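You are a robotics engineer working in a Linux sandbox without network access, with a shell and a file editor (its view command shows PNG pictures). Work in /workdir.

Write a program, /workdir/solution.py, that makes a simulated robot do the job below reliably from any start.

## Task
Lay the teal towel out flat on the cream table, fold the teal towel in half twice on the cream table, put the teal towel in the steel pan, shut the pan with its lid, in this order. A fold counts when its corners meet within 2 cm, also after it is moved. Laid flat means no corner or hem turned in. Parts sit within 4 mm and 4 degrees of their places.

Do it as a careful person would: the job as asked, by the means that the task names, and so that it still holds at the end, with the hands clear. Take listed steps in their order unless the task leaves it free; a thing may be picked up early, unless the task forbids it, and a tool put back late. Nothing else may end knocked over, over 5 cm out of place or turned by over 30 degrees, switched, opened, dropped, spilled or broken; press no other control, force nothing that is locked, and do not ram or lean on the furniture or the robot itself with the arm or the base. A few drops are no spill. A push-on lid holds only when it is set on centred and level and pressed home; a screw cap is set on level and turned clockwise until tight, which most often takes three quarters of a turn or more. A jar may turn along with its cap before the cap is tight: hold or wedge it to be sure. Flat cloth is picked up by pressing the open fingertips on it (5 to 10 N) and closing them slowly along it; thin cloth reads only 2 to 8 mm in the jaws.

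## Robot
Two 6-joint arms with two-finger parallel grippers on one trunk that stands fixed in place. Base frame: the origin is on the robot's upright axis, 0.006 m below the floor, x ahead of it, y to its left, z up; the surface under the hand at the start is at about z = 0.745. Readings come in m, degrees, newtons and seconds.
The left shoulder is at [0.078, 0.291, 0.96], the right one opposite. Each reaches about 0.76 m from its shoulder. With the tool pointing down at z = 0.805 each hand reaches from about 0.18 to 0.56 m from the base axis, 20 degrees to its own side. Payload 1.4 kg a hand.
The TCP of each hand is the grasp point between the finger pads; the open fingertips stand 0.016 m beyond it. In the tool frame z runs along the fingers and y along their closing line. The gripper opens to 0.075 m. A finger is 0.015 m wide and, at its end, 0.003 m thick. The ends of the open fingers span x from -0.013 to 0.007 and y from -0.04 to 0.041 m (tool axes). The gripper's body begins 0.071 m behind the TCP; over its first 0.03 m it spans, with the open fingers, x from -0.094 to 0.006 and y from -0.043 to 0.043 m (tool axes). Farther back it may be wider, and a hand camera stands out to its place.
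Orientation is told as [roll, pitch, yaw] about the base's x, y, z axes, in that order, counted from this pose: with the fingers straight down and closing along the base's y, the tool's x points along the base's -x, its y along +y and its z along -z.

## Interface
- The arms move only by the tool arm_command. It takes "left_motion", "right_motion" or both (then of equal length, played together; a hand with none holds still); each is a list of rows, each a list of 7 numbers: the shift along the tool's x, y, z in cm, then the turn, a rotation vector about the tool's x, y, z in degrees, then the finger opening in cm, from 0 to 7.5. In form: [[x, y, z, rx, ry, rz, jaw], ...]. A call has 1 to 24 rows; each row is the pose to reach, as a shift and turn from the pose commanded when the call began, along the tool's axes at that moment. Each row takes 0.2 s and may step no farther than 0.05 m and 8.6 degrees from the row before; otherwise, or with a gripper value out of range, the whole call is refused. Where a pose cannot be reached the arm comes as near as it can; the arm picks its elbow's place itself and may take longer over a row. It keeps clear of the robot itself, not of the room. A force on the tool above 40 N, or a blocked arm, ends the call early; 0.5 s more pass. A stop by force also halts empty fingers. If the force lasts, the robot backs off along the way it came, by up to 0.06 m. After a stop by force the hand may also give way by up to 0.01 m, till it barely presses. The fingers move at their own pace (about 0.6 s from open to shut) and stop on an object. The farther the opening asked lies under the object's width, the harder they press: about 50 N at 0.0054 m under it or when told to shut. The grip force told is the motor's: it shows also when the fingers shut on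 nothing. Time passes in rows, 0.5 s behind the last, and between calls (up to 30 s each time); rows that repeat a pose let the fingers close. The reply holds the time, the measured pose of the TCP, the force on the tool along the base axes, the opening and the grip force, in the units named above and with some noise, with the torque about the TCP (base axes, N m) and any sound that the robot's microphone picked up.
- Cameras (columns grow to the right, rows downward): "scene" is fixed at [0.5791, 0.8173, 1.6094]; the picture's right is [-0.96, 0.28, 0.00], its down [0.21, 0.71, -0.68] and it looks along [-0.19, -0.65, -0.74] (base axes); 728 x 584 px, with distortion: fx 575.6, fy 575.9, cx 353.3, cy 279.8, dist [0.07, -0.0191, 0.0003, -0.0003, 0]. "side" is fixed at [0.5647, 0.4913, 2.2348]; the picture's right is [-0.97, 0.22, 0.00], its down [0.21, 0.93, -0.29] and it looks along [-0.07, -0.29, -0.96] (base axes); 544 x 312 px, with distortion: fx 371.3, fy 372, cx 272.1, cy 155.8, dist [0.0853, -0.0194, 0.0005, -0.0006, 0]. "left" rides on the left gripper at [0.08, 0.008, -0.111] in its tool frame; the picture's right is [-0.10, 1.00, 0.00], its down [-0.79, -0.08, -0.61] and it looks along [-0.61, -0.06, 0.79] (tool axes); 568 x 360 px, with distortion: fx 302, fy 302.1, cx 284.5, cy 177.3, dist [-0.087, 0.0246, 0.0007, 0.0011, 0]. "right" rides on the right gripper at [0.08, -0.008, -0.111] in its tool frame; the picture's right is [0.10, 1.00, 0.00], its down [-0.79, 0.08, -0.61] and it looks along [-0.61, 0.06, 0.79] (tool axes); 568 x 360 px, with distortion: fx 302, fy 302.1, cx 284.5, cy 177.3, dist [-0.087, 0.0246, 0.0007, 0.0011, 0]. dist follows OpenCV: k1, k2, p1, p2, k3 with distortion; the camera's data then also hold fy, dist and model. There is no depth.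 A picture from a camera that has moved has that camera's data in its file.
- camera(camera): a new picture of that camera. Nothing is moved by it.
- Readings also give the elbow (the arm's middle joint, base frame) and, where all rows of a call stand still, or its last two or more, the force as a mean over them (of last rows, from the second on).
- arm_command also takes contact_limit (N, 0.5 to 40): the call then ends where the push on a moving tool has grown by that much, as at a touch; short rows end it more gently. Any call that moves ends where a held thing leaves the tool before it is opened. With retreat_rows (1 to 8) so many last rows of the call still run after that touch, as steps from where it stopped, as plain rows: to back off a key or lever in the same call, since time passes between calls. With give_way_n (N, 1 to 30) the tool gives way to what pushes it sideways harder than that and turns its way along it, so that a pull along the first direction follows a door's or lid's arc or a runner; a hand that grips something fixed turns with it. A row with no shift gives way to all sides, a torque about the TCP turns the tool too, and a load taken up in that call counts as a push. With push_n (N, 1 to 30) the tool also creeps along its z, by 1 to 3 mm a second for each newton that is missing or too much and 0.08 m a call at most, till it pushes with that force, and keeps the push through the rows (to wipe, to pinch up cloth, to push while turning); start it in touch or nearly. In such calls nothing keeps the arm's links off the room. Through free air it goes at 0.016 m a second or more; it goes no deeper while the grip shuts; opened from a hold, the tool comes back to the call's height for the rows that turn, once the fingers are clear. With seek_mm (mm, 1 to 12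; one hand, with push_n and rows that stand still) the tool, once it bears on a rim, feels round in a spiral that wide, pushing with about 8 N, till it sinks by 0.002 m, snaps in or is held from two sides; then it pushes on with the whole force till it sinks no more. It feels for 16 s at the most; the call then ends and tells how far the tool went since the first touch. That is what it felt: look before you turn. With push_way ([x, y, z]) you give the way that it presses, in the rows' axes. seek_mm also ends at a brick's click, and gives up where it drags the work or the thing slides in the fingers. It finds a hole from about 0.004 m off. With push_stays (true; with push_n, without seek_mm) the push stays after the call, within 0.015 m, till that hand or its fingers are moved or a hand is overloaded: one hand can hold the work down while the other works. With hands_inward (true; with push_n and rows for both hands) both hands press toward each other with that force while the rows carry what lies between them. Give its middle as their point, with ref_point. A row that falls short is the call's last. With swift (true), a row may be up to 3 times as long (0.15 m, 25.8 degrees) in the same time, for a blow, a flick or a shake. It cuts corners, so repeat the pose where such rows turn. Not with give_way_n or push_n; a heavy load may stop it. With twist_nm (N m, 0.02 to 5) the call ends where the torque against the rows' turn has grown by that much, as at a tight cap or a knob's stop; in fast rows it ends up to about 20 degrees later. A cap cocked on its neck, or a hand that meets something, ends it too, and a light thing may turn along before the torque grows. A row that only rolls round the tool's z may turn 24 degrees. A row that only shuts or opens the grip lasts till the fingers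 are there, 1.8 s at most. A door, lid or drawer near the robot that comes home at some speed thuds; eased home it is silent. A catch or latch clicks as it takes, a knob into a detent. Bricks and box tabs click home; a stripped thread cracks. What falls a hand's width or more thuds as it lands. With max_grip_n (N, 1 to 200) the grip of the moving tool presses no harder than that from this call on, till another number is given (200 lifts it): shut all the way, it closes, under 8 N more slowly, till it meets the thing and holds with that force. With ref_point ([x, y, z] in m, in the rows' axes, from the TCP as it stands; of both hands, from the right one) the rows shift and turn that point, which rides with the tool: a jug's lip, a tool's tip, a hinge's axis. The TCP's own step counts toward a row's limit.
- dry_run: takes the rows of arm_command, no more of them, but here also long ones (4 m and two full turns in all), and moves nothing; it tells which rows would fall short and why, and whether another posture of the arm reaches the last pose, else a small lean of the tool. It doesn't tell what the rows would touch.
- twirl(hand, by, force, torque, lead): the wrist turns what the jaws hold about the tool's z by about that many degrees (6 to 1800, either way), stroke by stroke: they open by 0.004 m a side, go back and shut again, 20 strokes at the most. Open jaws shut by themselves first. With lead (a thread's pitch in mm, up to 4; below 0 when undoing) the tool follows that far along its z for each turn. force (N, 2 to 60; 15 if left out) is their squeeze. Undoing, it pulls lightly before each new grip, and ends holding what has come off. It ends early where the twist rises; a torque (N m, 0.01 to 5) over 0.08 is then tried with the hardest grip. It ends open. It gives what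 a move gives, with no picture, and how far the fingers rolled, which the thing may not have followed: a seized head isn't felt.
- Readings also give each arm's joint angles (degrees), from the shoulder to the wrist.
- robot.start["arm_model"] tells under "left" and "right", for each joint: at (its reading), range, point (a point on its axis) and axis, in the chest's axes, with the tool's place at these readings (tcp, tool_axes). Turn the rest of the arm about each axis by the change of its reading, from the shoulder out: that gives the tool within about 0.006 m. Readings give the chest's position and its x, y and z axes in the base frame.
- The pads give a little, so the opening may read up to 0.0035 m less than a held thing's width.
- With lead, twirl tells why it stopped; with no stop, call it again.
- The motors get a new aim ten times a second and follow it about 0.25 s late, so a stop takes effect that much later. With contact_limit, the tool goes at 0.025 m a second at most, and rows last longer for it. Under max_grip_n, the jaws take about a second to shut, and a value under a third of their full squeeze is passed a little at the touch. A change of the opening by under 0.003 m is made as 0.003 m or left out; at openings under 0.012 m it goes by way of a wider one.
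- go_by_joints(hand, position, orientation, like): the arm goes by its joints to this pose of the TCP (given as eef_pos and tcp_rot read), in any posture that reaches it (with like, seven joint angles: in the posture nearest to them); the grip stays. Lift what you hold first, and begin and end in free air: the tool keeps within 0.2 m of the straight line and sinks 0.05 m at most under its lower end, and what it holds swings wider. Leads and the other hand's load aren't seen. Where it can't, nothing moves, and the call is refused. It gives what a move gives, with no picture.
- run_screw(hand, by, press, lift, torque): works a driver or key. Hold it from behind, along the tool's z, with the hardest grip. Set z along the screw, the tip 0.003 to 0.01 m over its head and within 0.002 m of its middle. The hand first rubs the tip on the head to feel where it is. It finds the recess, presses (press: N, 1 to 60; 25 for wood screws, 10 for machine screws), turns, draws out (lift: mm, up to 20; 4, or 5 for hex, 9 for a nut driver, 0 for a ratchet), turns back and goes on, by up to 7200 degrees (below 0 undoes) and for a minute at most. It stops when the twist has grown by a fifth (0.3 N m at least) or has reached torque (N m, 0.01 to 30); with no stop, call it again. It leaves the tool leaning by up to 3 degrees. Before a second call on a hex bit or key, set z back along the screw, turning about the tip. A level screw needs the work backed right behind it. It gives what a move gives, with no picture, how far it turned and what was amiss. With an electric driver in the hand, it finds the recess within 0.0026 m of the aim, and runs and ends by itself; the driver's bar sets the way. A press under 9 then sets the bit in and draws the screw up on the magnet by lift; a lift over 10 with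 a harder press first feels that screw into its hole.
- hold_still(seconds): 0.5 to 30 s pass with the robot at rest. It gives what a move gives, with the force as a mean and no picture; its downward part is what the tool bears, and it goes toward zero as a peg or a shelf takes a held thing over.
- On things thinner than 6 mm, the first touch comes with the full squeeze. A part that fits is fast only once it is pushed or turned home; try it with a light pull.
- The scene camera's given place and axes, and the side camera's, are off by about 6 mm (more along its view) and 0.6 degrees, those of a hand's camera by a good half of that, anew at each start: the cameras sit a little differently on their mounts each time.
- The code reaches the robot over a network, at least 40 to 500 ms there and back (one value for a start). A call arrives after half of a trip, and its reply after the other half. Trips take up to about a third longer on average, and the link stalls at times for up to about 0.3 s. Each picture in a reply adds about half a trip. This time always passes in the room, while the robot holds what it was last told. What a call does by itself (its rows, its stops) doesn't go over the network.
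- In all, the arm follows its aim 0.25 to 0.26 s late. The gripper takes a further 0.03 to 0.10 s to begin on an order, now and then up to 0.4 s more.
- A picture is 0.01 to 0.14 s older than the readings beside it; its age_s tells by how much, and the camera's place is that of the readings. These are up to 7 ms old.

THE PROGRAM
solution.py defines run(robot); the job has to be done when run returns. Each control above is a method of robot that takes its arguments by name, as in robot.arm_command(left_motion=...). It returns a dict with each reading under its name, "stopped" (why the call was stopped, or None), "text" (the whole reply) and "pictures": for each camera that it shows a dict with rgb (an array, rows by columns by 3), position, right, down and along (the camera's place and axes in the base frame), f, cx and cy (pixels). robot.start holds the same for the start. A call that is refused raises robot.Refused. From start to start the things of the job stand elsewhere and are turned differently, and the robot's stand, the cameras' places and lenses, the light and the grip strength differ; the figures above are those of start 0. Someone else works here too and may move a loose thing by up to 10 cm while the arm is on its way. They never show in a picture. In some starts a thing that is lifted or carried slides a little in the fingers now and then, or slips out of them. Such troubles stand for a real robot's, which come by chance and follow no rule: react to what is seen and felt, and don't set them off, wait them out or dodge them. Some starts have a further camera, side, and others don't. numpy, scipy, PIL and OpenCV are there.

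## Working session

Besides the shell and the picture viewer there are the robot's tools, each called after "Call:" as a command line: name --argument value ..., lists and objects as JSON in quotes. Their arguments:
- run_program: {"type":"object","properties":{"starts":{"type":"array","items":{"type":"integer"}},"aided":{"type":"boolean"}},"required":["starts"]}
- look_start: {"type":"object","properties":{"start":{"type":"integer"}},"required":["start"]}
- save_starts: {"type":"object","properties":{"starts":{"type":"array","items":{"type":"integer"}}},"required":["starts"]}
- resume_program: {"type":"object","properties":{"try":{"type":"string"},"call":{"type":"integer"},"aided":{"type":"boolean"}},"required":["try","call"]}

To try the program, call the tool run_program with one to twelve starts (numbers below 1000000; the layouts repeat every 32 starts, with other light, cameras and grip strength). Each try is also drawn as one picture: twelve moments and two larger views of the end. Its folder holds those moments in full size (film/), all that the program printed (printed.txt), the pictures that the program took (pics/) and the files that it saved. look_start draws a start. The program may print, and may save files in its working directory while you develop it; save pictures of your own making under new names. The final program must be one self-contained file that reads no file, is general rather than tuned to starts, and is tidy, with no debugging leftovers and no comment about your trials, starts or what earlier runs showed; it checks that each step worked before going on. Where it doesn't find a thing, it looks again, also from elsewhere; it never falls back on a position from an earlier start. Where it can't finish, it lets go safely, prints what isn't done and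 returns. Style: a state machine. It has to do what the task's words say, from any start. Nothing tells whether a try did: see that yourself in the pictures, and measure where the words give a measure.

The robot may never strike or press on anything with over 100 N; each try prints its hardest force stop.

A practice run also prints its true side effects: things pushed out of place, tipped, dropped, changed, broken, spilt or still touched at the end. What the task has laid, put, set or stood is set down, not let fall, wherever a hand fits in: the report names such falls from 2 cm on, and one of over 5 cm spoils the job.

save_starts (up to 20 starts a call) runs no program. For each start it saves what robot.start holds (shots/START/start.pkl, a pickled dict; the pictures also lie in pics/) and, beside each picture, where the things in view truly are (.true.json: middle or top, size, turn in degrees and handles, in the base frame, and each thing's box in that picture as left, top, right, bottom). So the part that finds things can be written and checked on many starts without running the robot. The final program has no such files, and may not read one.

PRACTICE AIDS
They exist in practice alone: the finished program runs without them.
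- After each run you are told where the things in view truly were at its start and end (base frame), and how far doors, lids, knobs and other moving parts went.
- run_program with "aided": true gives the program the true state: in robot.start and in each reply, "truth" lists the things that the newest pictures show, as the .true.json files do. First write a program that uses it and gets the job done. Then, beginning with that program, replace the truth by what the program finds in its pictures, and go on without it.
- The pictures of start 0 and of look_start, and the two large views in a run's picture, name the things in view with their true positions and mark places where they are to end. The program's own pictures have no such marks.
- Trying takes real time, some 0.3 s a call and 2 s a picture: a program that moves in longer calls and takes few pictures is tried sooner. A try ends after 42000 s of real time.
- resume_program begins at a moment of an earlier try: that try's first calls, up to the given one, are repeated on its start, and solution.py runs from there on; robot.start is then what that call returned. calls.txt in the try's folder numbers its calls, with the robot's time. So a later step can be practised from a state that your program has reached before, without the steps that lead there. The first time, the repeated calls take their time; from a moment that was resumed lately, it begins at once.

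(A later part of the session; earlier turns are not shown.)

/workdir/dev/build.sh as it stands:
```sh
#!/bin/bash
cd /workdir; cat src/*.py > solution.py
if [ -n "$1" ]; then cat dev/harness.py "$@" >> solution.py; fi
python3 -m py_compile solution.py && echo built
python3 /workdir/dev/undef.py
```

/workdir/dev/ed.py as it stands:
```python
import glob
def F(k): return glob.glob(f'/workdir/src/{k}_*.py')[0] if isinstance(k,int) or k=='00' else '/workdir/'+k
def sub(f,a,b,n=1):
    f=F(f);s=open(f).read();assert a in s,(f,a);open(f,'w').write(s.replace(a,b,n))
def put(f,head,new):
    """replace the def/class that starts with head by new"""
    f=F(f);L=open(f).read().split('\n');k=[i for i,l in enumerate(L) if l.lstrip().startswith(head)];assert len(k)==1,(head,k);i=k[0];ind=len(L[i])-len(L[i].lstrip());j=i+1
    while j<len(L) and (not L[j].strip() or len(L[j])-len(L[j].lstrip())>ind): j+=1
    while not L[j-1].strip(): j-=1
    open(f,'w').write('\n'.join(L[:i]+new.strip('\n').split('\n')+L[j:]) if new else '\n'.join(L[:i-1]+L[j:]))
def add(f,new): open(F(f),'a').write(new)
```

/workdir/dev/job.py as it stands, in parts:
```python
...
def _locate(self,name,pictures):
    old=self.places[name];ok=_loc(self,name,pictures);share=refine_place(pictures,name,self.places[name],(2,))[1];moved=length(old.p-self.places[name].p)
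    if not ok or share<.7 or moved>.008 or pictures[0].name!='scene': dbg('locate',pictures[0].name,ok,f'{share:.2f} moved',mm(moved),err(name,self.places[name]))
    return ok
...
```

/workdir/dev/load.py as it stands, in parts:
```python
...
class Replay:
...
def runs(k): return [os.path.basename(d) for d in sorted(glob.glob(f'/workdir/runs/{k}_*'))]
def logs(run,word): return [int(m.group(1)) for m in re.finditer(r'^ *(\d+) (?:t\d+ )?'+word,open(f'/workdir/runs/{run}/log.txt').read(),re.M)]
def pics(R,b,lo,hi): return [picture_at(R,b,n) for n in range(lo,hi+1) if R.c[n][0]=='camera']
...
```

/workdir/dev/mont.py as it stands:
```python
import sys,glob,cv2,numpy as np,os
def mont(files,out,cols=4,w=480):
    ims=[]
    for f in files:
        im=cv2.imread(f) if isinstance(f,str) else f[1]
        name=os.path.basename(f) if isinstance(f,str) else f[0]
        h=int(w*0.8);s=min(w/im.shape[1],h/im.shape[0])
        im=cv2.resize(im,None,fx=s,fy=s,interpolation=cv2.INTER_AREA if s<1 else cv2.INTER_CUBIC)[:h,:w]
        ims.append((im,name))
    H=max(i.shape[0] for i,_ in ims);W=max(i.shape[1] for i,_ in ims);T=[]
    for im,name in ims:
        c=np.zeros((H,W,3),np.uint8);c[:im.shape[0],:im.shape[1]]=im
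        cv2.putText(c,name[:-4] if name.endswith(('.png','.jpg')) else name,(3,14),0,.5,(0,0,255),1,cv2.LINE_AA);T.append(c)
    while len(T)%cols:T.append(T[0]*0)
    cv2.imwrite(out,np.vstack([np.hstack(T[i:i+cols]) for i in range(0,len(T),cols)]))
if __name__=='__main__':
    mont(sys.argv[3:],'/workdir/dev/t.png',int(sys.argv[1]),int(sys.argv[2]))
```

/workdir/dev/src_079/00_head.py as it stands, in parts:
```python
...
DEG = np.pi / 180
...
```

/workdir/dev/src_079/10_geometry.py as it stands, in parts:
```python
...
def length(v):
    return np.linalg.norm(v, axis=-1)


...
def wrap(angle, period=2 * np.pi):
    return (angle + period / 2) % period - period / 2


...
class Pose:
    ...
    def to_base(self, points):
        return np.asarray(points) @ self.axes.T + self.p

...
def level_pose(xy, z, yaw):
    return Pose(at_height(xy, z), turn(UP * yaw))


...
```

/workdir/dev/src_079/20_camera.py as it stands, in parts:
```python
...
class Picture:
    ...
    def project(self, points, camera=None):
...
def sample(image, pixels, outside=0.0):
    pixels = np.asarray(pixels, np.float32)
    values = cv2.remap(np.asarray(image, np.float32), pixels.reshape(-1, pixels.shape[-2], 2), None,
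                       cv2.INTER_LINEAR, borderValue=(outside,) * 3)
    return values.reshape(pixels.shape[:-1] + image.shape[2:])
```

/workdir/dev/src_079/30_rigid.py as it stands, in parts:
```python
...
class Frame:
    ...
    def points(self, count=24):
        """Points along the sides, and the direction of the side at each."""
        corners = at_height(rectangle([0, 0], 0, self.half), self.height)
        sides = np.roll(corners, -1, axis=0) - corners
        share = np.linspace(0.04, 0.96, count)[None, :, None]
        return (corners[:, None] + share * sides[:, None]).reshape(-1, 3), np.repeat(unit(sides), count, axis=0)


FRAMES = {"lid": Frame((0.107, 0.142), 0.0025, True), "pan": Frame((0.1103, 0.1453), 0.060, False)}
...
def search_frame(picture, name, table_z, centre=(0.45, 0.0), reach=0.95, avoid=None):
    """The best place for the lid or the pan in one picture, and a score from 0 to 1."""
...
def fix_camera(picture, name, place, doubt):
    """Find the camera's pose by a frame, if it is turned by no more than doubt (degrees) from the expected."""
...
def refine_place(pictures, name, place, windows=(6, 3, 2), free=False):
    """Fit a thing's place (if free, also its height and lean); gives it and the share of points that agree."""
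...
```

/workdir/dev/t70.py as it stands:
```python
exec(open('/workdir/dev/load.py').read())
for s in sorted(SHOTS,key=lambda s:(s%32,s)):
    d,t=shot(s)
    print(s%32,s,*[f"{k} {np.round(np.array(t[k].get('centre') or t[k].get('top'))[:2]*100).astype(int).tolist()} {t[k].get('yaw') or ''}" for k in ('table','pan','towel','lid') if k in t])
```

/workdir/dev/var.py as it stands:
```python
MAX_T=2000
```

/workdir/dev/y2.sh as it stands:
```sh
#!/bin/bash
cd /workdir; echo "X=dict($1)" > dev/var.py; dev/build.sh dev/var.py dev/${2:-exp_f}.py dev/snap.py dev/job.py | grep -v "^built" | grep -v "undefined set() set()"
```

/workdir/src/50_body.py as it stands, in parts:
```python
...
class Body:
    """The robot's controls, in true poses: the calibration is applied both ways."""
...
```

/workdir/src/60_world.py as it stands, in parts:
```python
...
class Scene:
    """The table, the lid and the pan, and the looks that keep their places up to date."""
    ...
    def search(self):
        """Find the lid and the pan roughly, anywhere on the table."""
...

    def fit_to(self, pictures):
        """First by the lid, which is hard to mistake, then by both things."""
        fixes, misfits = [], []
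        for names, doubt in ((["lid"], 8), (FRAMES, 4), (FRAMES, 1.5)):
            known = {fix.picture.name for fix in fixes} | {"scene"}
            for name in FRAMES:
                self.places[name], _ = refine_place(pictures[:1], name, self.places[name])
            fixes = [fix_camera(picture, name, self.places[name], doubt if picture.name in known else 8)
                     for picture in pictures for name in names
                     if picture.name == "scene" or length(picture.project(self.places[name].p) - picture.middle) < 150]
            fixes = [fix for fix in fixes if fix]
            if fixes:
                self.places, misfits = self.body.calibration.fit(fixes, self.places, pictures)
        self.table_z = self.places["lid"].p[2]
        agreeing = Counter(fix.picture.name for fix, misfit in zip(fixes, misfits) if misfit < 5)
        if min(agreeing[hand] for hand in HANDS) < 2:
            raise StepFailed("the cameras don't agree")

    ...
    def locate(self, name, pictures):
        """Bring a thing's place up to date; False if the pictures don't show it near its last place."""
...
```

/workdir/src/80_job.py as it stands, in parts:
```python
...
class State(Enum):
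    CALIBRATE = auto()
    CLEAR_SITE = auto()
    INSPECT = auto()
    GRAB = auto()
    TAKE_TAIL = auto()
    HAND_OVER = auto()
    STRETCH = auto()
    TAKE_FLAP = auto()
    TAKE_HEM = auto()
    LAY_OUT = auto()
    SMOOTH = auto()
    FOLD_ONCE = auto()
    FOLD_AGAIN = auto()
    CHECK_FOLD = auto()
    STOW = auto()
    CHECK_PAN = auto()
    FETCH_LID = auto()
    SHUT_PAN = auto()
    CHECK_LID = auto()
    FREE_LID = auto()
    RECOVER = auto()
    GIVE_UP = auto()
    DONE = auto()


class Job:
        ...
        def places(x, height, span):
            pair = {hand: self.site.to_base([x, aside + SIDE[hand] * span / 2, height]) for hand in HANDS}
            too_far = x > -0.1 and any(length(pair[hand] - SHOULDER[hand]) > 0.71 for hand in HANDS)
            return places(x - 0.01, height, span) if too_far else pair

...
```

Call:
save_starts --starts '[56,57,58,59,60,61,62,63,89,105,121,137,153,185]'

```text
shots/56: start.pkl, pics/000_scene.true.json, pics/000_right.true.json, pics/000_left.true.json, pics/000_side.true.json
shots/57: start.pkl, pics/000_scene.true.json, pics/000_right.true.json, pics/000_left.true.json, pics/000_side.true.json
shots/58: start.pkl, pics/000_scene.true.json, pics/000_right.true.json, pics/000_left.true.json, pics/000_side.true.json
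shots/59: start.pkl, pics/000_scene.true.json, pics/000_right.true.json, pics/000_left.true.json, pics/000_side.true.json
shots/60: start.pkl, pics/000_scene.true.json, pics/000_right.true.json, pics/000_left.true.json, pics/000_side.true.json
shots/61: start.pkl, pics/000_scene.true.json, pics/000_right.true.json, pics/000_left.true.json, pics/000_side.true.json
shots/62: start.pkl, pics/000_scene.true.json, pics/000_right.true.json, pics/000_left.true.json, pics/000_side.true.json
shots/63: start.pkl, pics/000_scene.true.json, pics/000_right.true.json, pics/000_left.true.json, pics/000_side.true.json
shots/89: start.pkl, pics/000_scene.true.json, pics/000_right.true.json, pics/000_left.true.json, pics/000_side.true.json
shots/105: start.pkl, pics/000_scene.true.json, pics/000_right.true.json, pics/000_left.true.json, pics/000_side.true.json
shots/121: start.pkl, pics/000_scene.true.json, pics/000_right.true.json, pics/000_left.true.json, pics/000_side.true.json
shots/137: start.pkl, pics/000_scene.true.json, pics/000_right.true.json, pics/000_left.true.json, pics/000_side.true.json
shots/153: start.pkl, pics/000_scene.true.json, pics/000_right.true.json, pics/000_left.true.json, pics/000_side.true.json
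shots/185: start.pkl, pics/000_scene.true.json, pics/000_right.true.json, pics/000_left.true.json, pics/000_side.true.json
```

```bash
cd /workdir; python3 dev/t70.py | awk '{k=$0; sub(/^[0-9]+ [0-9]+ /,"",k); if(k==p) printf " %s",$2; else if($1==q) printf "\nDIFF %s",$0; else printf "\n%s",$2; p=k;q=$1}' | tr '\n' ';' | sed 's/;DIFF/\nDIFF/g'
```

```text
DIFF 0 0 table [55, 8] -91.0 pan [51, -26] 117.0 towel [45, 13]  lid [46, 40] -9.0
DIFF 0 32 table [50, 3] -91.0 pan [46, -30] 117.0 towel [40, 8]  lid [41, 35] -9.0 64;1 33;2 34;3 35;4 36;5 37;6 38;7 39;8 40 1000;9
DIFF 9 41 table [48, 7] -93.0 pan [46, -32] -111.0 towel [38, 4]  lid [41, 46] 174.0
DIFF 9 73 table [39, -29] -138.0 pan [10, -55] -156.0 towel [30, -24]  lid [61, 3] 129.0 105 137
DIFF 9 1001 table [48, 7] -93.0 pan [46, -32] -111.0 towel [38, 4]  lid [41, 46] 174.0;10 42;11 43;12 44;13 45;14
DIFF 14 46 table [49, -3] -87.0 pan [52, -39] 59.0 towel [38, -3]  lid [42, 30] -147.0;15
DIFF 15 47 pan [45, -36] -63.0 towel [44, -2]  lid [38, 32] -24.0;16 48;17
DIFF 17 49 table [48, -1] -99.0 pan [42, -36] -43.0 towel [45, 3]  lid [58, 35] -15.0;18 50;19 51;20
DIFF 20 52 table [40, -28] -121.0 pan [25, -56] 136.0 towel [31, -22]  lid [52, 6] 121.0;21 53;22
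DIFF 22 54 table [49, -10] -84.0 pan [51, -43] 149.0 towel [34, -11]  lid [52, 21] 95.0;23 55;24 56;25
DIFF 25 57 table [55, 5] -76.0 pan [54, -34] -113.0 towel [41, 2]  lid [42, 43] -178.0
DIFF 25 89 table [47, 34] -76.0 pan [47, -5] -113.0 towel [34, 31]  lid [35, 72] -178.0
DIFF 25 121 table [55, 5] -76.0 pan [54, -34] -113.0 towel [41, 2]  lid [42, 43] -178.0 153
DIFF 25 185 table [47, 34] -76.0 pan [47, -5] -113.0 towel [34, 31]  lid [35, 72] -178.0;26
DIFF 26 58 table [48, -7] -89.0 pan [45, -49] 124.0 towel [34, -4]  lid [48, 40] -90.0;27 59;28 60;29 61;30 62;31 63
```

```bash
cd /workdir; cat src/30_rigid.py; cat dev/show.py; python3 dev/show.py 6 266 046_9:0-38
```

```text
# ---------------------------------------------------------------- finding the lid and the pan

@dataclass(frozen=True)
class Frame:
    """The rectangle by which a thing is seen: half sides and height over the thing's foot."""
    half: tuple
    height: float
    dark_line: bool

    def points(self, count=24):
        """Points along the sides, and the direction of the side at each."""
        corners = at_height(rectangle([0, 0], 0, self.half), self.height)
        sides = np.roll(corners, -1, axis=0) - corners
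        share = np.linspace(0.04, 0.96, count)[None, :, None]
        return (corners[:, None] + share * sides[:, None]).reshape(-1, 3), np.repeat(unit(sides), count, axis=0)


FRAMES = {"lid": Frame((0.107, 0.142), 0.0025, True), "pan": Frame((0.1103, 0.1453), 0.060, False)}
PAN_FLOOR = Frame((0.109, 0.144), 0.003, False)
OUTER_HALF = np.array([0.115, 0.150])
TABLE_HALF = np.array([0.35, 0.64])
# Boxes that fill the things: the lid's glass and knob, and the pan's four walls.
SOLIDS = {"lid": np.array([[[-0.115, -0.150, 0], [0.115, 0.150, 0.01]], [[-0.014, -0.014, 0], [0.014, 0.014, 0.04]]]),
          "pan": np.array([[[0.110, -0.148, 0], [0.113, 0.148, 0.06]], [[-0.113, -0.148, 0], [-0.110, 0.148, 0.06]],
                           [[-0.113, 0.145, 0], [0.113, 0.148, 0.06]], [[-0.113, -0.148, 0], [0.113, -0.145, 0.06]]])}


def plan_grid(centre, angle, reach, cell):
    """A turned square of places on the table."""
    steps = np.arange(-reach, reach, cell)
    u = heading(angle)
    return np.asarray(centre)[:2] + steps[None, :, None] * u + steps[:, None, None] * leftward(u)


def side_scores(plan, half, dark_line):
    """For each cell as the middle: how well two sides along the rows show (half: in cells)."""
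    before, after = np.roll(plan, 3 if dark_line else 1, axis=0), np.roll(plan, -3 if dark_line else -1, axis=0)
    if dark_line:
        line = (np.minimum(before, after) - plan) / 0.3
    else:
        along = np.abs(np.roll(plan, 1, axis=1) - np.roll(plan, -1, axis=1))
        line = (np.abs(before - after) - 1.5 * along - 0.02) / 0.15
    line = cv2.dilate(np.nan_to_num(np.clip(line, 0, 1), nan=0.25), np.ones((2, 1), np.uint8))
    side = cv2.blur(line, (2 * half[0] - 3, 2), anchor=(-1, 0))
    return (np.roll(side, half[1], axis=0) + np.roll(side, -half[1], axis=0)) / 2


def search_frame(picture, name, table_z, centre=(0.45, 0.0), reach=0.95, avoid=None):
    """The best place for the lid or the pan in one picture, and a score from 0 to 1."""
    frame, cell = FRAMES[name], 0.003
    grey = picture.clear_grey.copy()
    if avoid is not None:
        outline = at_height(rectangle(avoid.p, avoid.yaw, OUTER_HALF + 0.01), avoid.p[2])
        cv2.fillConvexPoly(grey, picture.project(outline).astype(np.int32), np.nan)
    grid = plan_grid(centre, 0, reach, cell)
    levels = [(frame.height, 1.0)] if frame.dark_line else [(frame.height, 0.7), (0.002, 0.3)]
    plans = [sample(grey, picture.project(at_height(grid, table_z + z)), np.nan) for z, _ in levels]
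    middle, best = reach / cell, (0.0, None)
    cells = np.round(np.array(frame.half) / cell).astype(int).tolist()
    for angle in np.arange(0, 180, 3) * DEG:
        spin = cv2.getRotationMatrix2D((middle, middle), angle / DEG, 1.0)
        score = 0
        for plan, (_, weight) in zip(plans, levels):
            spun = cv2.warpAffine(plan, spin, plan.shape, borderValue=np.nan)
            score = score + weight * np.sqrt(np.abs(side_scores(spun, cells, frame.dark_line)
                                                    * side_scores(cv2.transpose(spun), cells[::-1], frame.dark_line).T))
        _, top, _, (column, row) = cv2.minMaxLoc(score)
        if top > best[0]:
            place = level_pose(centre, table_z, angle).to_base([column * cell - reach, row * cell - reach, 0])
            best = (top, level_pose(place, table_z, angle))
    return best


@dataclass
class Sighting:
    """Where the points of a thing's frame were seen, each across its side only."""
    picture: Picture
    name: str
    points: np.ndarray
    pixels: np.ndarray
    normals: np.ndarray

    def misses(self, place, camera=None):
        return np.sum((self.picture.project(place.to_base(self.points), camera) - self.pixels) * self.normals, -1)


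def sight_frame(picture, name, place, window, camera=None):
    """Look for the frame's sides within so many pixels of where they are expected."""
    frame = FRAMES[name]
    points, sides = frame.points()
    pixels = picture.project(place.to_base(points), camera)
    normals = leftward(unit(picture.project(place.to_base(points + 0.002 * sides), camera) - pixels))
    distance = length(place.to_base(points) - picture.camera.p)
    width = np.clip(picture.focal[0] * (0.005 if frame.dark_line else 0.002) / distance, 2.5, 10)[:, None]
    steps = np.arange(-window - 10, window + 10.1, 0.5)
    across = pixels[:, None] + steps[None, :, None] * normals[:, None]
    image = picture.dark_lines if frame.dark_line else picture.clear_grey
    profile = np.mean([sample(image, across + k * leftward(normals)[:, None], np.nan) for k in (-2, 0, 2)], axis=0)
    response = profile if frame.dark_line else 8 * np.abs(np.gradient(profile, axis=1))
    ranked = np.nan_to_num(response) * (np.abs(steps) <= window) * (1 - 0.5 * np.abs(steps) / window)
    peak = np.argmax(ranked, axis=1)
    top = response[np.arange(len(peak)), peak][:, None]
    weights = np.where(np.abs(steps - steps[peak][:, None]) <= width, np.maximum(response - 0.4 * top, 0), 0)
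    offset = np.sum(weights * steps, axis=1) / (np.sum(weights, axis=1) + 1e-9)
    seen = np.isfinite(offset) & (top[:, 0] > 0.15) & (ranked.max(axis=1) > 0)
    return Sighting(picture, name, points[seen], (pixels + offset[:, None] * normals)[seen], normals[seen])


def robust(misses, scale=1.0):
    """Residuals whose squares add up to a Cauchy loss."""
    return np.sign(misses) * scale * np.sqrt(np.log1p((misses / scale) ** 2))


def frame_response(picture, name, pixels, along):
    """How well a frame shows at these pixels (..., points, 2), with its sides running along."""
    if FRAMES[name].dark_line:
        lines = cv2.GaussianBlur(np.nan_to_num(np.minimum(picture.dark_lines, 0.6), nan=0.04), (0, 0), 2.5)
        return sample(lines, pixels, 0.04).mean(axis=-1)
    down, right = np.nan_to_num(np.gradient(picture.clear_grey))
    size = np.hypot(right, down) + 1e-6
    gain = np.clip(size - 0.012, 0, 0.05) / size ** 2
    field = cv2.GaussianBlur(np.dstack([gain * (right ** 2 - down ** 2), gain * 2 * right * down]), (0, 0), 2.5)
    wanted = -np.stack([along[:, 0] ** 2 - along[:, 1] ** 2, 2 * along[:, 0] * along[:, 1]], axis=-1)
    return np.sqrt(np.maximum(np.sum(sample(field, pixels) * wanted, axis=-1), 0)).mean(axis=-1)


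def visible_edges(picture, name, place):
    """Points on a thing's frame, for the pan also on its floor's border, and their sides' way in the picture."""
    points, sides = FRAMES[name].points(12)
    if name == "pan":
        floor, floor_sides = PAN_FLOOR.points(6)
        eye = place.from_base(picture.camera.p)
        at_rim = floor + (eye - floor) * (FRAMES[name].height - PAN_FLOOR.height) / (eye[2] - PAN_FLOOR.height)
        open_to_view = np.all(np.abs(at_rim[:, :2]) < FRAMES[name].half, axis=1)
        points, sides = np.vstack([points, floor[open_to_view]]), np.vstack([sides, floor_sides[open_to_view]])
    points, further = place.to_base(points), place.to_base(points + 0.002 * sides)
    return points, unit(picture.project(further) - picture.project(points))


@dataclass
class Fix:
    """A camera's pose in a thing's axes as one picture shows it, and the covariance of its error."""
    picture: Picture
    name: str
    camera: Pose
    covariance: np.ndarray


def fix_camera(picture, name, place, doubt):
    """Find the camera's pose by a frame, if it is turned by no more than doubt (degrees) from the expected."""
    points, along = visible_edges(picture, name, place)
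    steps = np.linspace(-doubt, doubt, 17) * DEG
    turns = np.array(list(itertools.product(steps, steps, steps[2:-2:2])))
    local = picture.camera.from_base(points) @ Rotation.from_rotvec(turns).as_matrix()
    scores = frame_response(picture, name, picture.project(picture.camera.to_base(local)), along)
    camera = picture.camera.nudged(np.r_[np.zeros(3), turns[np.argmax(scores)]])
    spread = np.repeat([0.005, 0.03], 3)
    for window in (9, 5, 3):
        sighting = sight_frame(picture, name, place, window, camera)
        fit = least_squares(lambda x: np.r_[robust(sighting.misses(place, camera.nudged(x * spread)), window / 4), x],
                            np.zeros(6))
        camera = camera.nudged(fit.x * spread)
    if np.sum(np.abs(sighting.misses(place, camera)) < 1) < 30:
        return None
    slopes = fit.jac[:-6] / spread * (1.0 if FRAMES[name].dark_line else 0.5)
    return Fix(picture, name, place.inverse() @ camera, np.linalg.inv(slopes.T @ slopes + np.eye(6)))


def refine_place(pictures, name, place, windows=(6, 3, 2), free=False):
    """Fit a thing's place (if free, also its height and lean); gives it and the share of points that agree."""
    spread = np.array([0.02, 0.02, 0.01, 0.05, 0.05, 0.1] if free else [0.02, 0.02, 0, 0, 0, 0.1])
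    sightings = []
    for window in windows:
        sightings = [sight_frame(picture, name, place, window) for picture in pictures]

        def residuals(x):
            moved = place.nudged(x * spread)
            return np.concatenate([robust(s.misses(moved), window / 3) for s in sightings] + [x])

        place = place.nudged(least_squares(residuals, np.zeros(6)).x * spread)
    agreeing = sum(np.sum(np.abs(s.misses(place)) < 1.5) for s in sightings)
    points = place.to_base(FRAMES[name].points()[0])
    in_view = sum(np.isfinite(sample(p.clear_grey, p.project(points), np.nan)).sum() for p in pictures)
    return place, agreeing / max(in_view, 30)


def knob_scores(picture, points):
    """For a level grid of 2 mm cells: by how much a disc of the knob's size is darker and greyer than all sides of it."""
    vividness = np.log(picture.smooth.max(axis=2) + 8) + np.clip(picture.tealness, 0, 1)
    plan = sample(np.where(picture.hidden, np.nan, vividness), picture.project(points), np.nan)
    patches = ndimage.uniform_filter(np.nan_to_num(plan, nan=5.5), 5)
    around = np.min([np.roll(patches, np.round(14 * heading(angle)).astype(int), (0, 1))
                     for angle in np.arange(0, 360, 20) * DEG], axis=0)
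    inside = cv2.filter2D(np.nan_to_num(plan, nan=5.5), -1, disc(7) / disc(7).sum())
    return np.where(np.isnan(plan), 0.1, np.tanh(np.maximum(around - inside, 0)))


def find_knob(pictures, centre, heights):
    """The top of the lid's knob, near the centre and at one of these heights; None if the pictures agree on none."""
    grid, best = plan_grid(centre, 0, 0.24, 0.002), (0.28, None)
    for z in heights:
        _, top, _, (column, row) = cv2.minMaxLoc(np.mean([knob_scores(p, at_height(grid, z)) for p in pictures], axis=0))
        if top > best[0]:
            best = (top, at_height(grid[row, column], z))
    dbg("knob", *best)
    return best[1]
exec(open('/workdir/dev/load.py').read())
# usage: show.py cols w run:from-to[:cam] ...
ims=[]
for a in sys.argv[3:]:
    a=a.split(':');C=calls(a[0].replace('_','_start'))
    for part in a[1].split(','):
        lo,hi=(part.split('-')*2)[:2]
        for n in range(int(lo),min(int(hi)+1,len(C))):
            for k,v in C[n][2]['pictures'].items():
                if len(a)>2 and k[0] not in a[2]:continue
                im=cv2.imdecode(v['rgb'],1)[...,::-1]
                if k=='scene' and len(a)>2 and 'z' in a[2]:
                    p=Picture(k,dict(v,rgb=im[...,::-1]));lab,m=ndimage.label(p.towel)
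                    if m:
                        r,c=np.nonzero(lab==np.bincount(lab.ravel())[1:].argmax()+1);w=max(130,np.ptp(c)//2+15,int(np.ptp(r)*.63)+15);h=int(w*.8)
                        im=np.pad(im,((300,300),(300,300),(0,0)));y=(r.min()+r.max())//2+300;x=(c.min()+c.max())//2+300;im=im[y-h:y+h,x-w:x+w]
                if k!='scene' and len(a)>2 and 'c' in a[2]:im=im[10:270,122:447]
                ims.append((f'{a[0]} {n}',np.ascontiguousarray(im)))
mont(ims,'/workdir/dev/t.png',int(sys.argv[1]),int(sys.argv[2]))
```

View /workdir/dev/t.png

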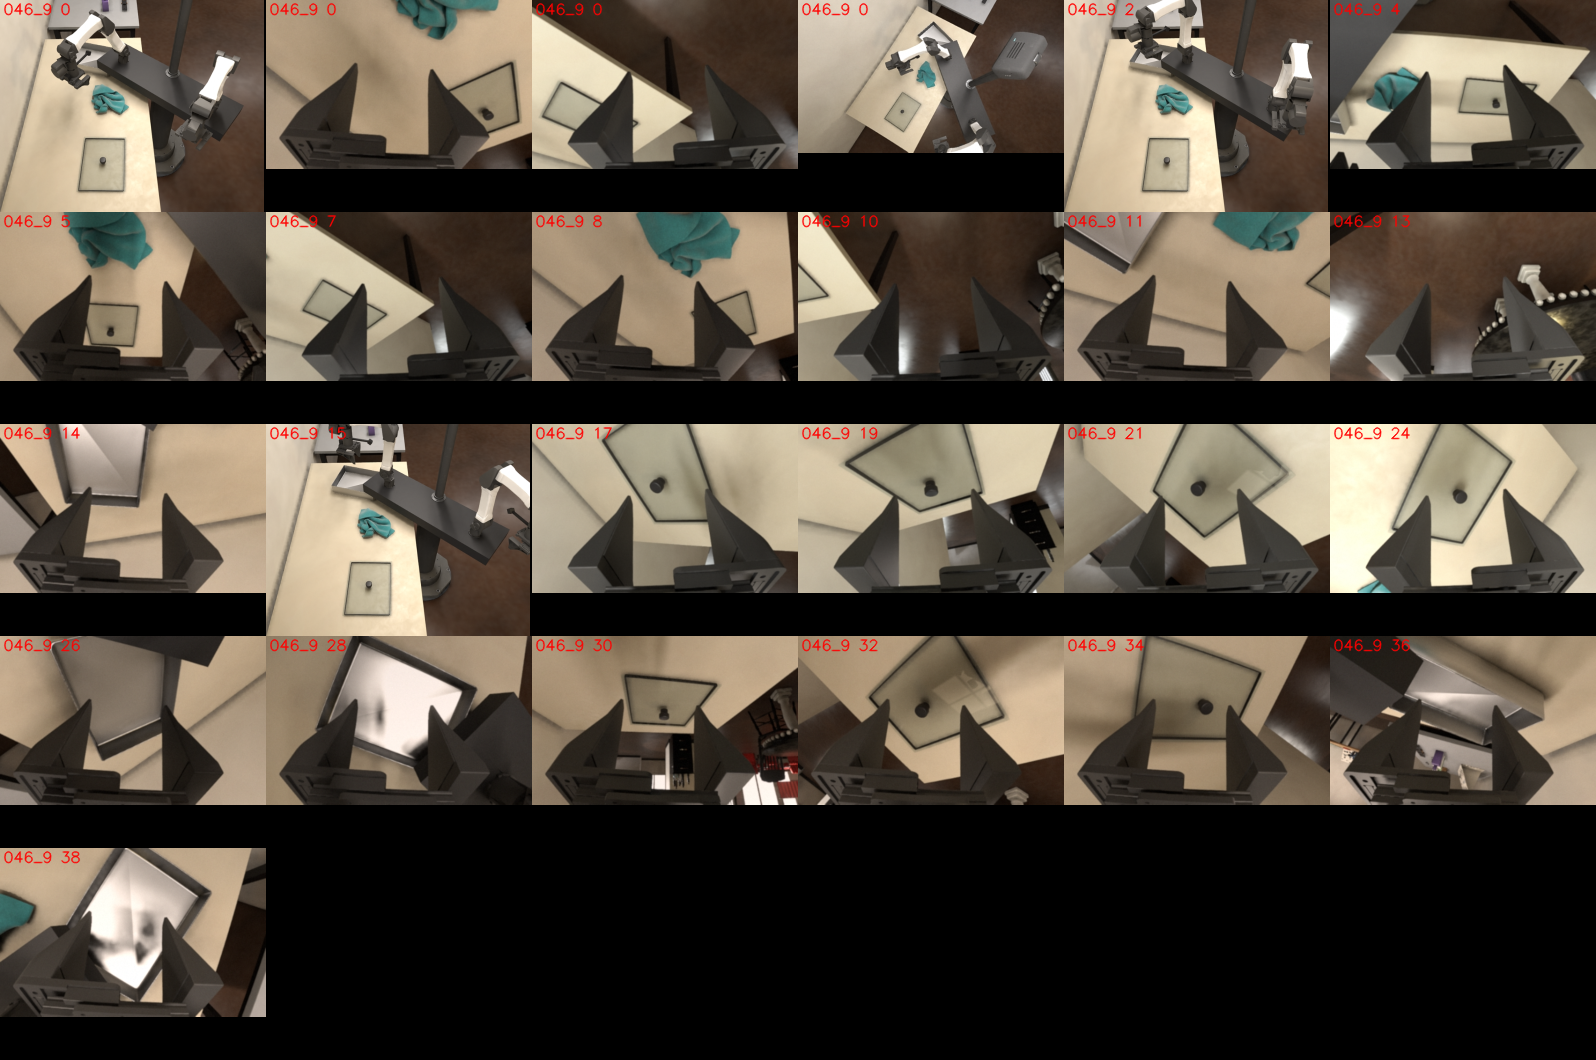

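```bash
cd /workdir; cat src/40_calibration.py; cat > dev/t71.py <<'E'
exec(open('/workdir/dev/load.py').read())
run=sys.argv[1].replace('_','_start');R=Replay(run);b=Body(R);P=pics(R,b,1,int(sys.argv[2]));T=R.truth['pan']
true=level_pose(T['centre'],T['centre'][2]-.03,T['yaw']*DEG)
for p in P:
    if p.name=='left':continue
    s,pl=search_frame(p,'pan',.74);pl2,sh=refine_place([p],'pan',pl,(9,5,3))
    iv=lambda pl:np.isfinite(sample(p.clear_grey, p.project(pl.to_base(FRAMES['pan'].points()[0])), np.nan)).sum()
    print(p.n,p.name,f"{s:.2f}",((pl.p-true.p)*1000).round(),round(wrap(pl.yaw-true.yaw,np.pi)/DEG),f"share {sh:.2f} in view {iv(pl2)} true in view {iv(true)}")
E
python3 dev/t71.py 046_9 38
```

```text
# ---------------------------------------------------------------- self-calibration

TIP_CORNERS = np.array([[0.006, 0.039, FINGERTIP], [0.006, -0.039, FINGERTIP]])


class Calibration:
    """How far the joints and the cameras truly lie from what is told of them."""

    ARM_SPREAD = np.r_[np.array([0.6, 0.4, 0.4, 2, 2, 2]) * DEG, 0.002, 0.002, 0.002]
    MOUNT_SPREAD = np.array([0.003, 0.003, 0.006, 0.4 * DEG, 0.4 * DEG, 0.4 * DEG])
    PLAY = np.repeat([0.0015, 0.2 * DEG], 3)

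    def __init__(self, mounts):
        self.mounts = mounts
        self.joint_errors = {hand: np.zeros(6) for hand in HANDS}
        self.arm_shifts = {hand: np.zeros(3) for hand in HANDS}
        self.mount_errors = {name: np.zeros(6) for name in HANDS + ("scene",)}

    def true_pose(self, hand, read_posture):
        return forward(hand, read_posture + self.joint_errors[hand])[0].shifted(self.arm_shifts[hand])

    def read_posture(self, hand, true_pose):
        return posture_for(hand, true_pose.shifted(-self.arm_shifts[hand])) - self.joint_errors[hand]

    def mount(self, hand):
        return self.mounts[hand].nudged(self.mount_errors[hand])

    def camera(self, picture):
        if picture.name in HANDS:
            return self.true_pose(picture.name, picture.posture) @ self.mount(picture.name)
        return picture.told.nudged(self.mount_errors[picture.name])

    def find_fingertips(self, pictures):
        """Pairs of an open fingertip and its pixel; only the fingers are dark in all of a hand's pictures."""
        brightest = np.max([picture.smooth.mean(axis=2) for picture in pictures], axis=0)
        found = []
        for tip in TIP_CORNERS:
            left, top = pictures[0].project(tip, self.mounts[pictures[0].name]).astype(int) - 35
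            patch = brightest[top:top + 85, left:left + 70]
            labels, _ = ndimage.label(patch < (np.percentile(patch, 80) + np.percentile(patch[-15:], 10)) / 2)
            finger = labels[-1][labels[-1] > 0]
            if finger.size:
                rows, columns = np.nonzero(labels == np.bincount(finger).argmax())
                end = rows <= rows.min() + 1
                if rows.min() > 3 and end.sum() < 20:
                    found.append((tip, np.array([left + columns[end].mean(), top + rows.min() - 0.5])))
        return found

    def adopt(self, x):
        """Take on errors given in units of their spread. In mid reach the TCP is read nearly true."""
        for hand, errors in zip(HANDS, x[:30].reshape(2, 15)):
            arm = errors[:9] * self.ARM_SPREAD
            middle = Pose(np.array([0.4, 0.2 * SIDE[hand], 0.85]), TOOL_DOWN)
            self.joint_errors[hand] = arm[:6]
            self.arm_shifts[hand] = arm[6:] + middle.p - forward(hand, posture_for(hand, middle) + arm[:6])[0].p
            self.mount_errors[hand] = errors[9:] * self.MOUNT_SPREAD
        self.mount_errors["scene"] = x[30:36] * self.MOUNT_SPREAD * 1.7

    def fit(self, fixes, places, pictures):
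        """Fit all errors, the things' places and the table's height; gives the places and each fix's misfit."""
        tips = [(own[0], *found) for own in ([p for p in pictures if p.name == hand] for hand in HANDS) if own
                for found in self.find_fingertips(own)]
        weights = [np.linalg.inv(np.linalg.cholesky(fix.covariance + np.diag(self.PLAY ** 2) * (fix.picture.name in HANDS)))
                   for fix in fixes]

        def placed(x):
            return {name: places[name].nudged(np.r_[0.05 * shift[:2], 0.02 * x[36], 0, 0, 0.1 * shift[2]])
                    for name, shift in zip(places, x[37:].reshape(-1, 3))}

        def misfits(x):
            self.adopt(x)
            moved = placed(x)
            errors = [(moved[fix.name] @ fix.camera).inverse() @ self.camera(fix.picture) for fix in fixes]
            return np.array([weight @ np.r_[e.p, turn_vector(e.axes)] for weight, e in zip(weights, errors)])

        def residuals(x, scale):
            misfit = misfits(x)
            sizes = length(misfit)[:, None] + 1e-9
            return np.concatenate([(misfit * robust(sizes, scale) / sizes).ravel(), x]
                                  + [robust((p.project(tip, self.mount(p.name)) - pixel) / 1.5, scale) for p, tip, pixel in tips])

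        best = np.zeros(37 + 3 * len(places))
        for scale in (12, 3):
            best = least_squares(residuals, best, args=(scale,), max_nfev=25, ftol=1e-4).x
        remaining = length(misfits(best))
        for picture in pictures:
            picture.camera = self.camera(picture)
        return placed(best), remaining
2 scene 0.67 [538. 598.   8.] -75 share 0.48 in view 96 true in view 35
5 right 0.43 [516. 514.   8.] 15 share 0.89 in view 37 true in view 0
8 right 0.41 [ 960. 1310.    8.] 15 share 0.83 in view 36 true in view 0
11 right 0.52 [-15. -71.   8.] 87 share 0.89 in view 35 true in view 35
14 right 0.59 [-14. -51.   8.] -3 share 0.73 in view 51 true in view 47
15 scene 0.67 [538. 598.   8.] -75 share 0.48 in view 96 true in view 59
26 right 0.43 [-60. -28.   8.] 3 share 0.56 in view 45 true in view 49
28 right 0.70 [  7. -40.   8.] -3 share 0.66 in view 61 true in view 46
30 right 0.40 [510. 518.   8.] -75 share 0.49 in view 69 true in view 0
32 right 0.45 [535. 596.   8.] -78 share 0.54 in view 70 true in view 0
34 right 0.49 [529. 573.   8.] -78 share 0.54 in view 63 true in view 0
36 right 0.41 [ -1. -20.   8.] -9 share 0.67 in view 43 true in view 43
38 right 0.58 [-30. -28.   8.] -3 share 0.86 in view 43 true in view 43
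```

```bash
cd /workdir; cat > dev/e1.py <<'E'
exec(open('/workdir/dev/ed.py').read())
sub(60,'''            for name in FRAMES:
                self.places[name], _ = refine_place(pictures[:1], name, self.places[name])
            fixes = [fix_camera(picture, name, self.places[name], doubt if picture.name in known else 8)
                     for picture in pictures for name in names
                     if picture.name == "scene" or length(picture.project(self.places[name].p) - picture.middle) < 150]
            fixes = [fix for fix in fixes if fix]
''','''            fixes = [fix for name in names for fix in self.camera_fixes(name, pictures, known, doubt) if fix]
''')
sub(60,'''    def fit_to(self, pictures):''','''    def camera_fixes(self, name, pictures, known, doubt):
        """Place a thing by the first of the known cameras that sees it well, and then all cameras by the thing."""
        showing = [p for p in pictures if p.name == "scene" or length(p.project(self.places[name].p) - p.middle) < 150]
        for picture in showing:
            if picture.name in known and self.locate(name, [picture]):
                break
        return [fix_camera(p, name, self.places[name], doubt if p.name in known else 8) for p in showing]

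    def fit_to(self, pictures):''')
sub(30,"agreeing / max(in_view, 30)",'agreeing / max(in_view, 70 if pictures[0].name == "scene" else 30)')
E
python3 dev/e1.py; cat > dev/t72.py <<'E'
exec(open('/workdir/dev/load.py').read())
for run in sum((runs(k) if '_' not in k else [k.replace('_','_start')] for k in sys.argv[1:]),[]):
    R=Replay(run);b=Body(R);n=logs(run,'CLEAR_SITE')[0];P=pics(R,b,1,n);sc=Scene(b);k=[i for i,p in enumerate(P) if p.name=='scene'][1]
    it=iter(P[:k]+P[:k]*9);b.travel=lambda *a:None;look=b.look;b.look=lambda name:next(it);t=time.time();sc.search();sc.fit_to(P[k:]);b.look=look
    def err(name):
        T=R.truth[name];pl=sc.places[name];return f"{name} {np.round(1000*(pl.to_base([0,0,.02+.01*(name=='pan')])-T['centre']))} {wrap(pl.yaw/DEG-T['yaw'],180):.1f}"
    o=[run,err('lid'),err('pan'),f"{time.time()-t:.0f}s"]
    for p in [p for p in pics(R,b,n+1,n+25) if p.name=='scene']: o+=[sc.locate('pan',[p]),err('pan')[4:]]
    print(*o)
E
python3 dev/t72.py 046_9 046_25 079
```

```text
046_start9 lid [2. 0. 1.] -0.3 pan [2. 8. 8.] 0.4 14s False [2. 8. 8.] 0.4 False [2. 8. 8.] 0.4 False [2. 8. 8.] 0.4
046_start25 lid [ 2.  0. -1.] 0.4 pan [ 0. -2. -1.] 0.1 4s True [ 1. -1. -1.] -0.2 True [ 1. -1. -1.] -0.2
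079_start1 lid [1. 3. 1.] -0.1 pan [-3.  2.  1.] 0.5 5s True [-2.  3.  1.] -0.2 True [-2.  3.  1.] -0.2 True [-2.  3.  1.] -0.2
079_start10 lid [ 2.  2. -1.] 0.6 pan [ 2. -3. -1.] 0.3 5s True [ 2. -3. -1.] 0.1 True [ 2. -4. -1.] 0.1 True [ 2. -4. -1.] 0.1
079_start11 lid [1. 0. 1.] -0.1 pan [ 0. -2.  1.] 0.2 5s True [ 0. -2.  1.] 0.1 True [ 0. -2.  1.] 0.1 True [ 0. -2.  1.] 0.1
079_start15 lid [-1.  1.  2.] -0.2 pan [-0. -2.  2.] 0.4 5s True [-0. -2.  2.] 0.4 True [-0. -2.  2.] 0.4
079_start17 lid [3. 2. 1.] 0.0 pan [-3.  3.  1.] -0.0 5s True [-2.  3.  1.] -0.8 True [-2.  3.  1.] -0.7 True [-2.  3.  1.] -0.8
079_start19 lid [ 1.  5. -0.] 0.7 pan [ 1.  1. -0.] 1.0 5s True [ 1.  1. -0.] 0.9 True [ 1.  1. -0.] 0.9 True [ 1.  1. -0.] 0.9
079_start20 lid [ 0.  0. -1.] -0.2 pan [-0. -3. -1.] 0.6 5s True [-0. -3. -1.] 0.4 True [-0. -3. -1.] 0.4 True [-0. -3. -1.] 0.4
079_start22 lid [ 1. -0.  0.] -0.3 pan [ 1. -3.  0.] -0.4 5s True [ 1. -3.  0.] -0.3 True [ 1. -3.  0.] -0.3 True [ 1. -3.  0.] -0.3
079_start3 lid [-4.  3.  1.] 0.5 pan [3. 0. 1.] 1.1 5s True [3. 0. 1.] 0.6 True [2. 0. 1.] 0.6 True [3. 0. 1.] 0.6
079_start4 lid [ 1. -0.  2.] -0.3 pan [-2. -2.  2.] 0.7 5s True [-2. -2.  2.] 0.4 True [-2. -2.  2.] 0.4
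079_start5 lid [1. 1. 0.] 0.3 pan [-2.  0.  0.] 0.0 5s True [-2.  2.  0.] -0.9 True [-2.  2.  0.] -0.9 True [-2.  2.  0.] -0.9
079_start7 lid [1. 1. 2.] -0.3 pan [-1. -0.  2.] 0.2 5s True [-0.  1.  2.] -0.2 True [-0.  1.  2.] -0.3
```

```bash
cd /workdir; cat > dev/e1.py <<'E'
exec(open('/workdir/dev/ed.py').read())
sub(60,'''        self.table_z = self.places["lid"].p[2]
        agreeing''','''                self.table_z = self.places["lid"].p[2]
        agreeing''')
sub('dev/job.py',"if not ok or share<.7 or","if self.table is None: return ok\n    if not ok or share<.7 or")
E
python3 dev/e1.py; python3 dev/t72.py 046_9 079_3; echo "MAX_T=1700" > dev/var.py; dev/build.sh dev/var.py dev/job.py
```

```text
046_start9 lid [3. 2. 2.] -0.3 pan [1. 4. 2.] 0.4 15s False [1. 4. 2.] 0.4 False [1. 4. 2.] 0.4 False [1. 4. 2.] 0.4
079_start3 lid [-4.  3.  1.] 0.5 pan [3. 0. 1.] 1.1 5s True [3. 0. 1.] 0.6 True [2. 0. 1.] 0.6 True [3. 0. 1.] 0.6
built
undefined set() set() unused set()
```

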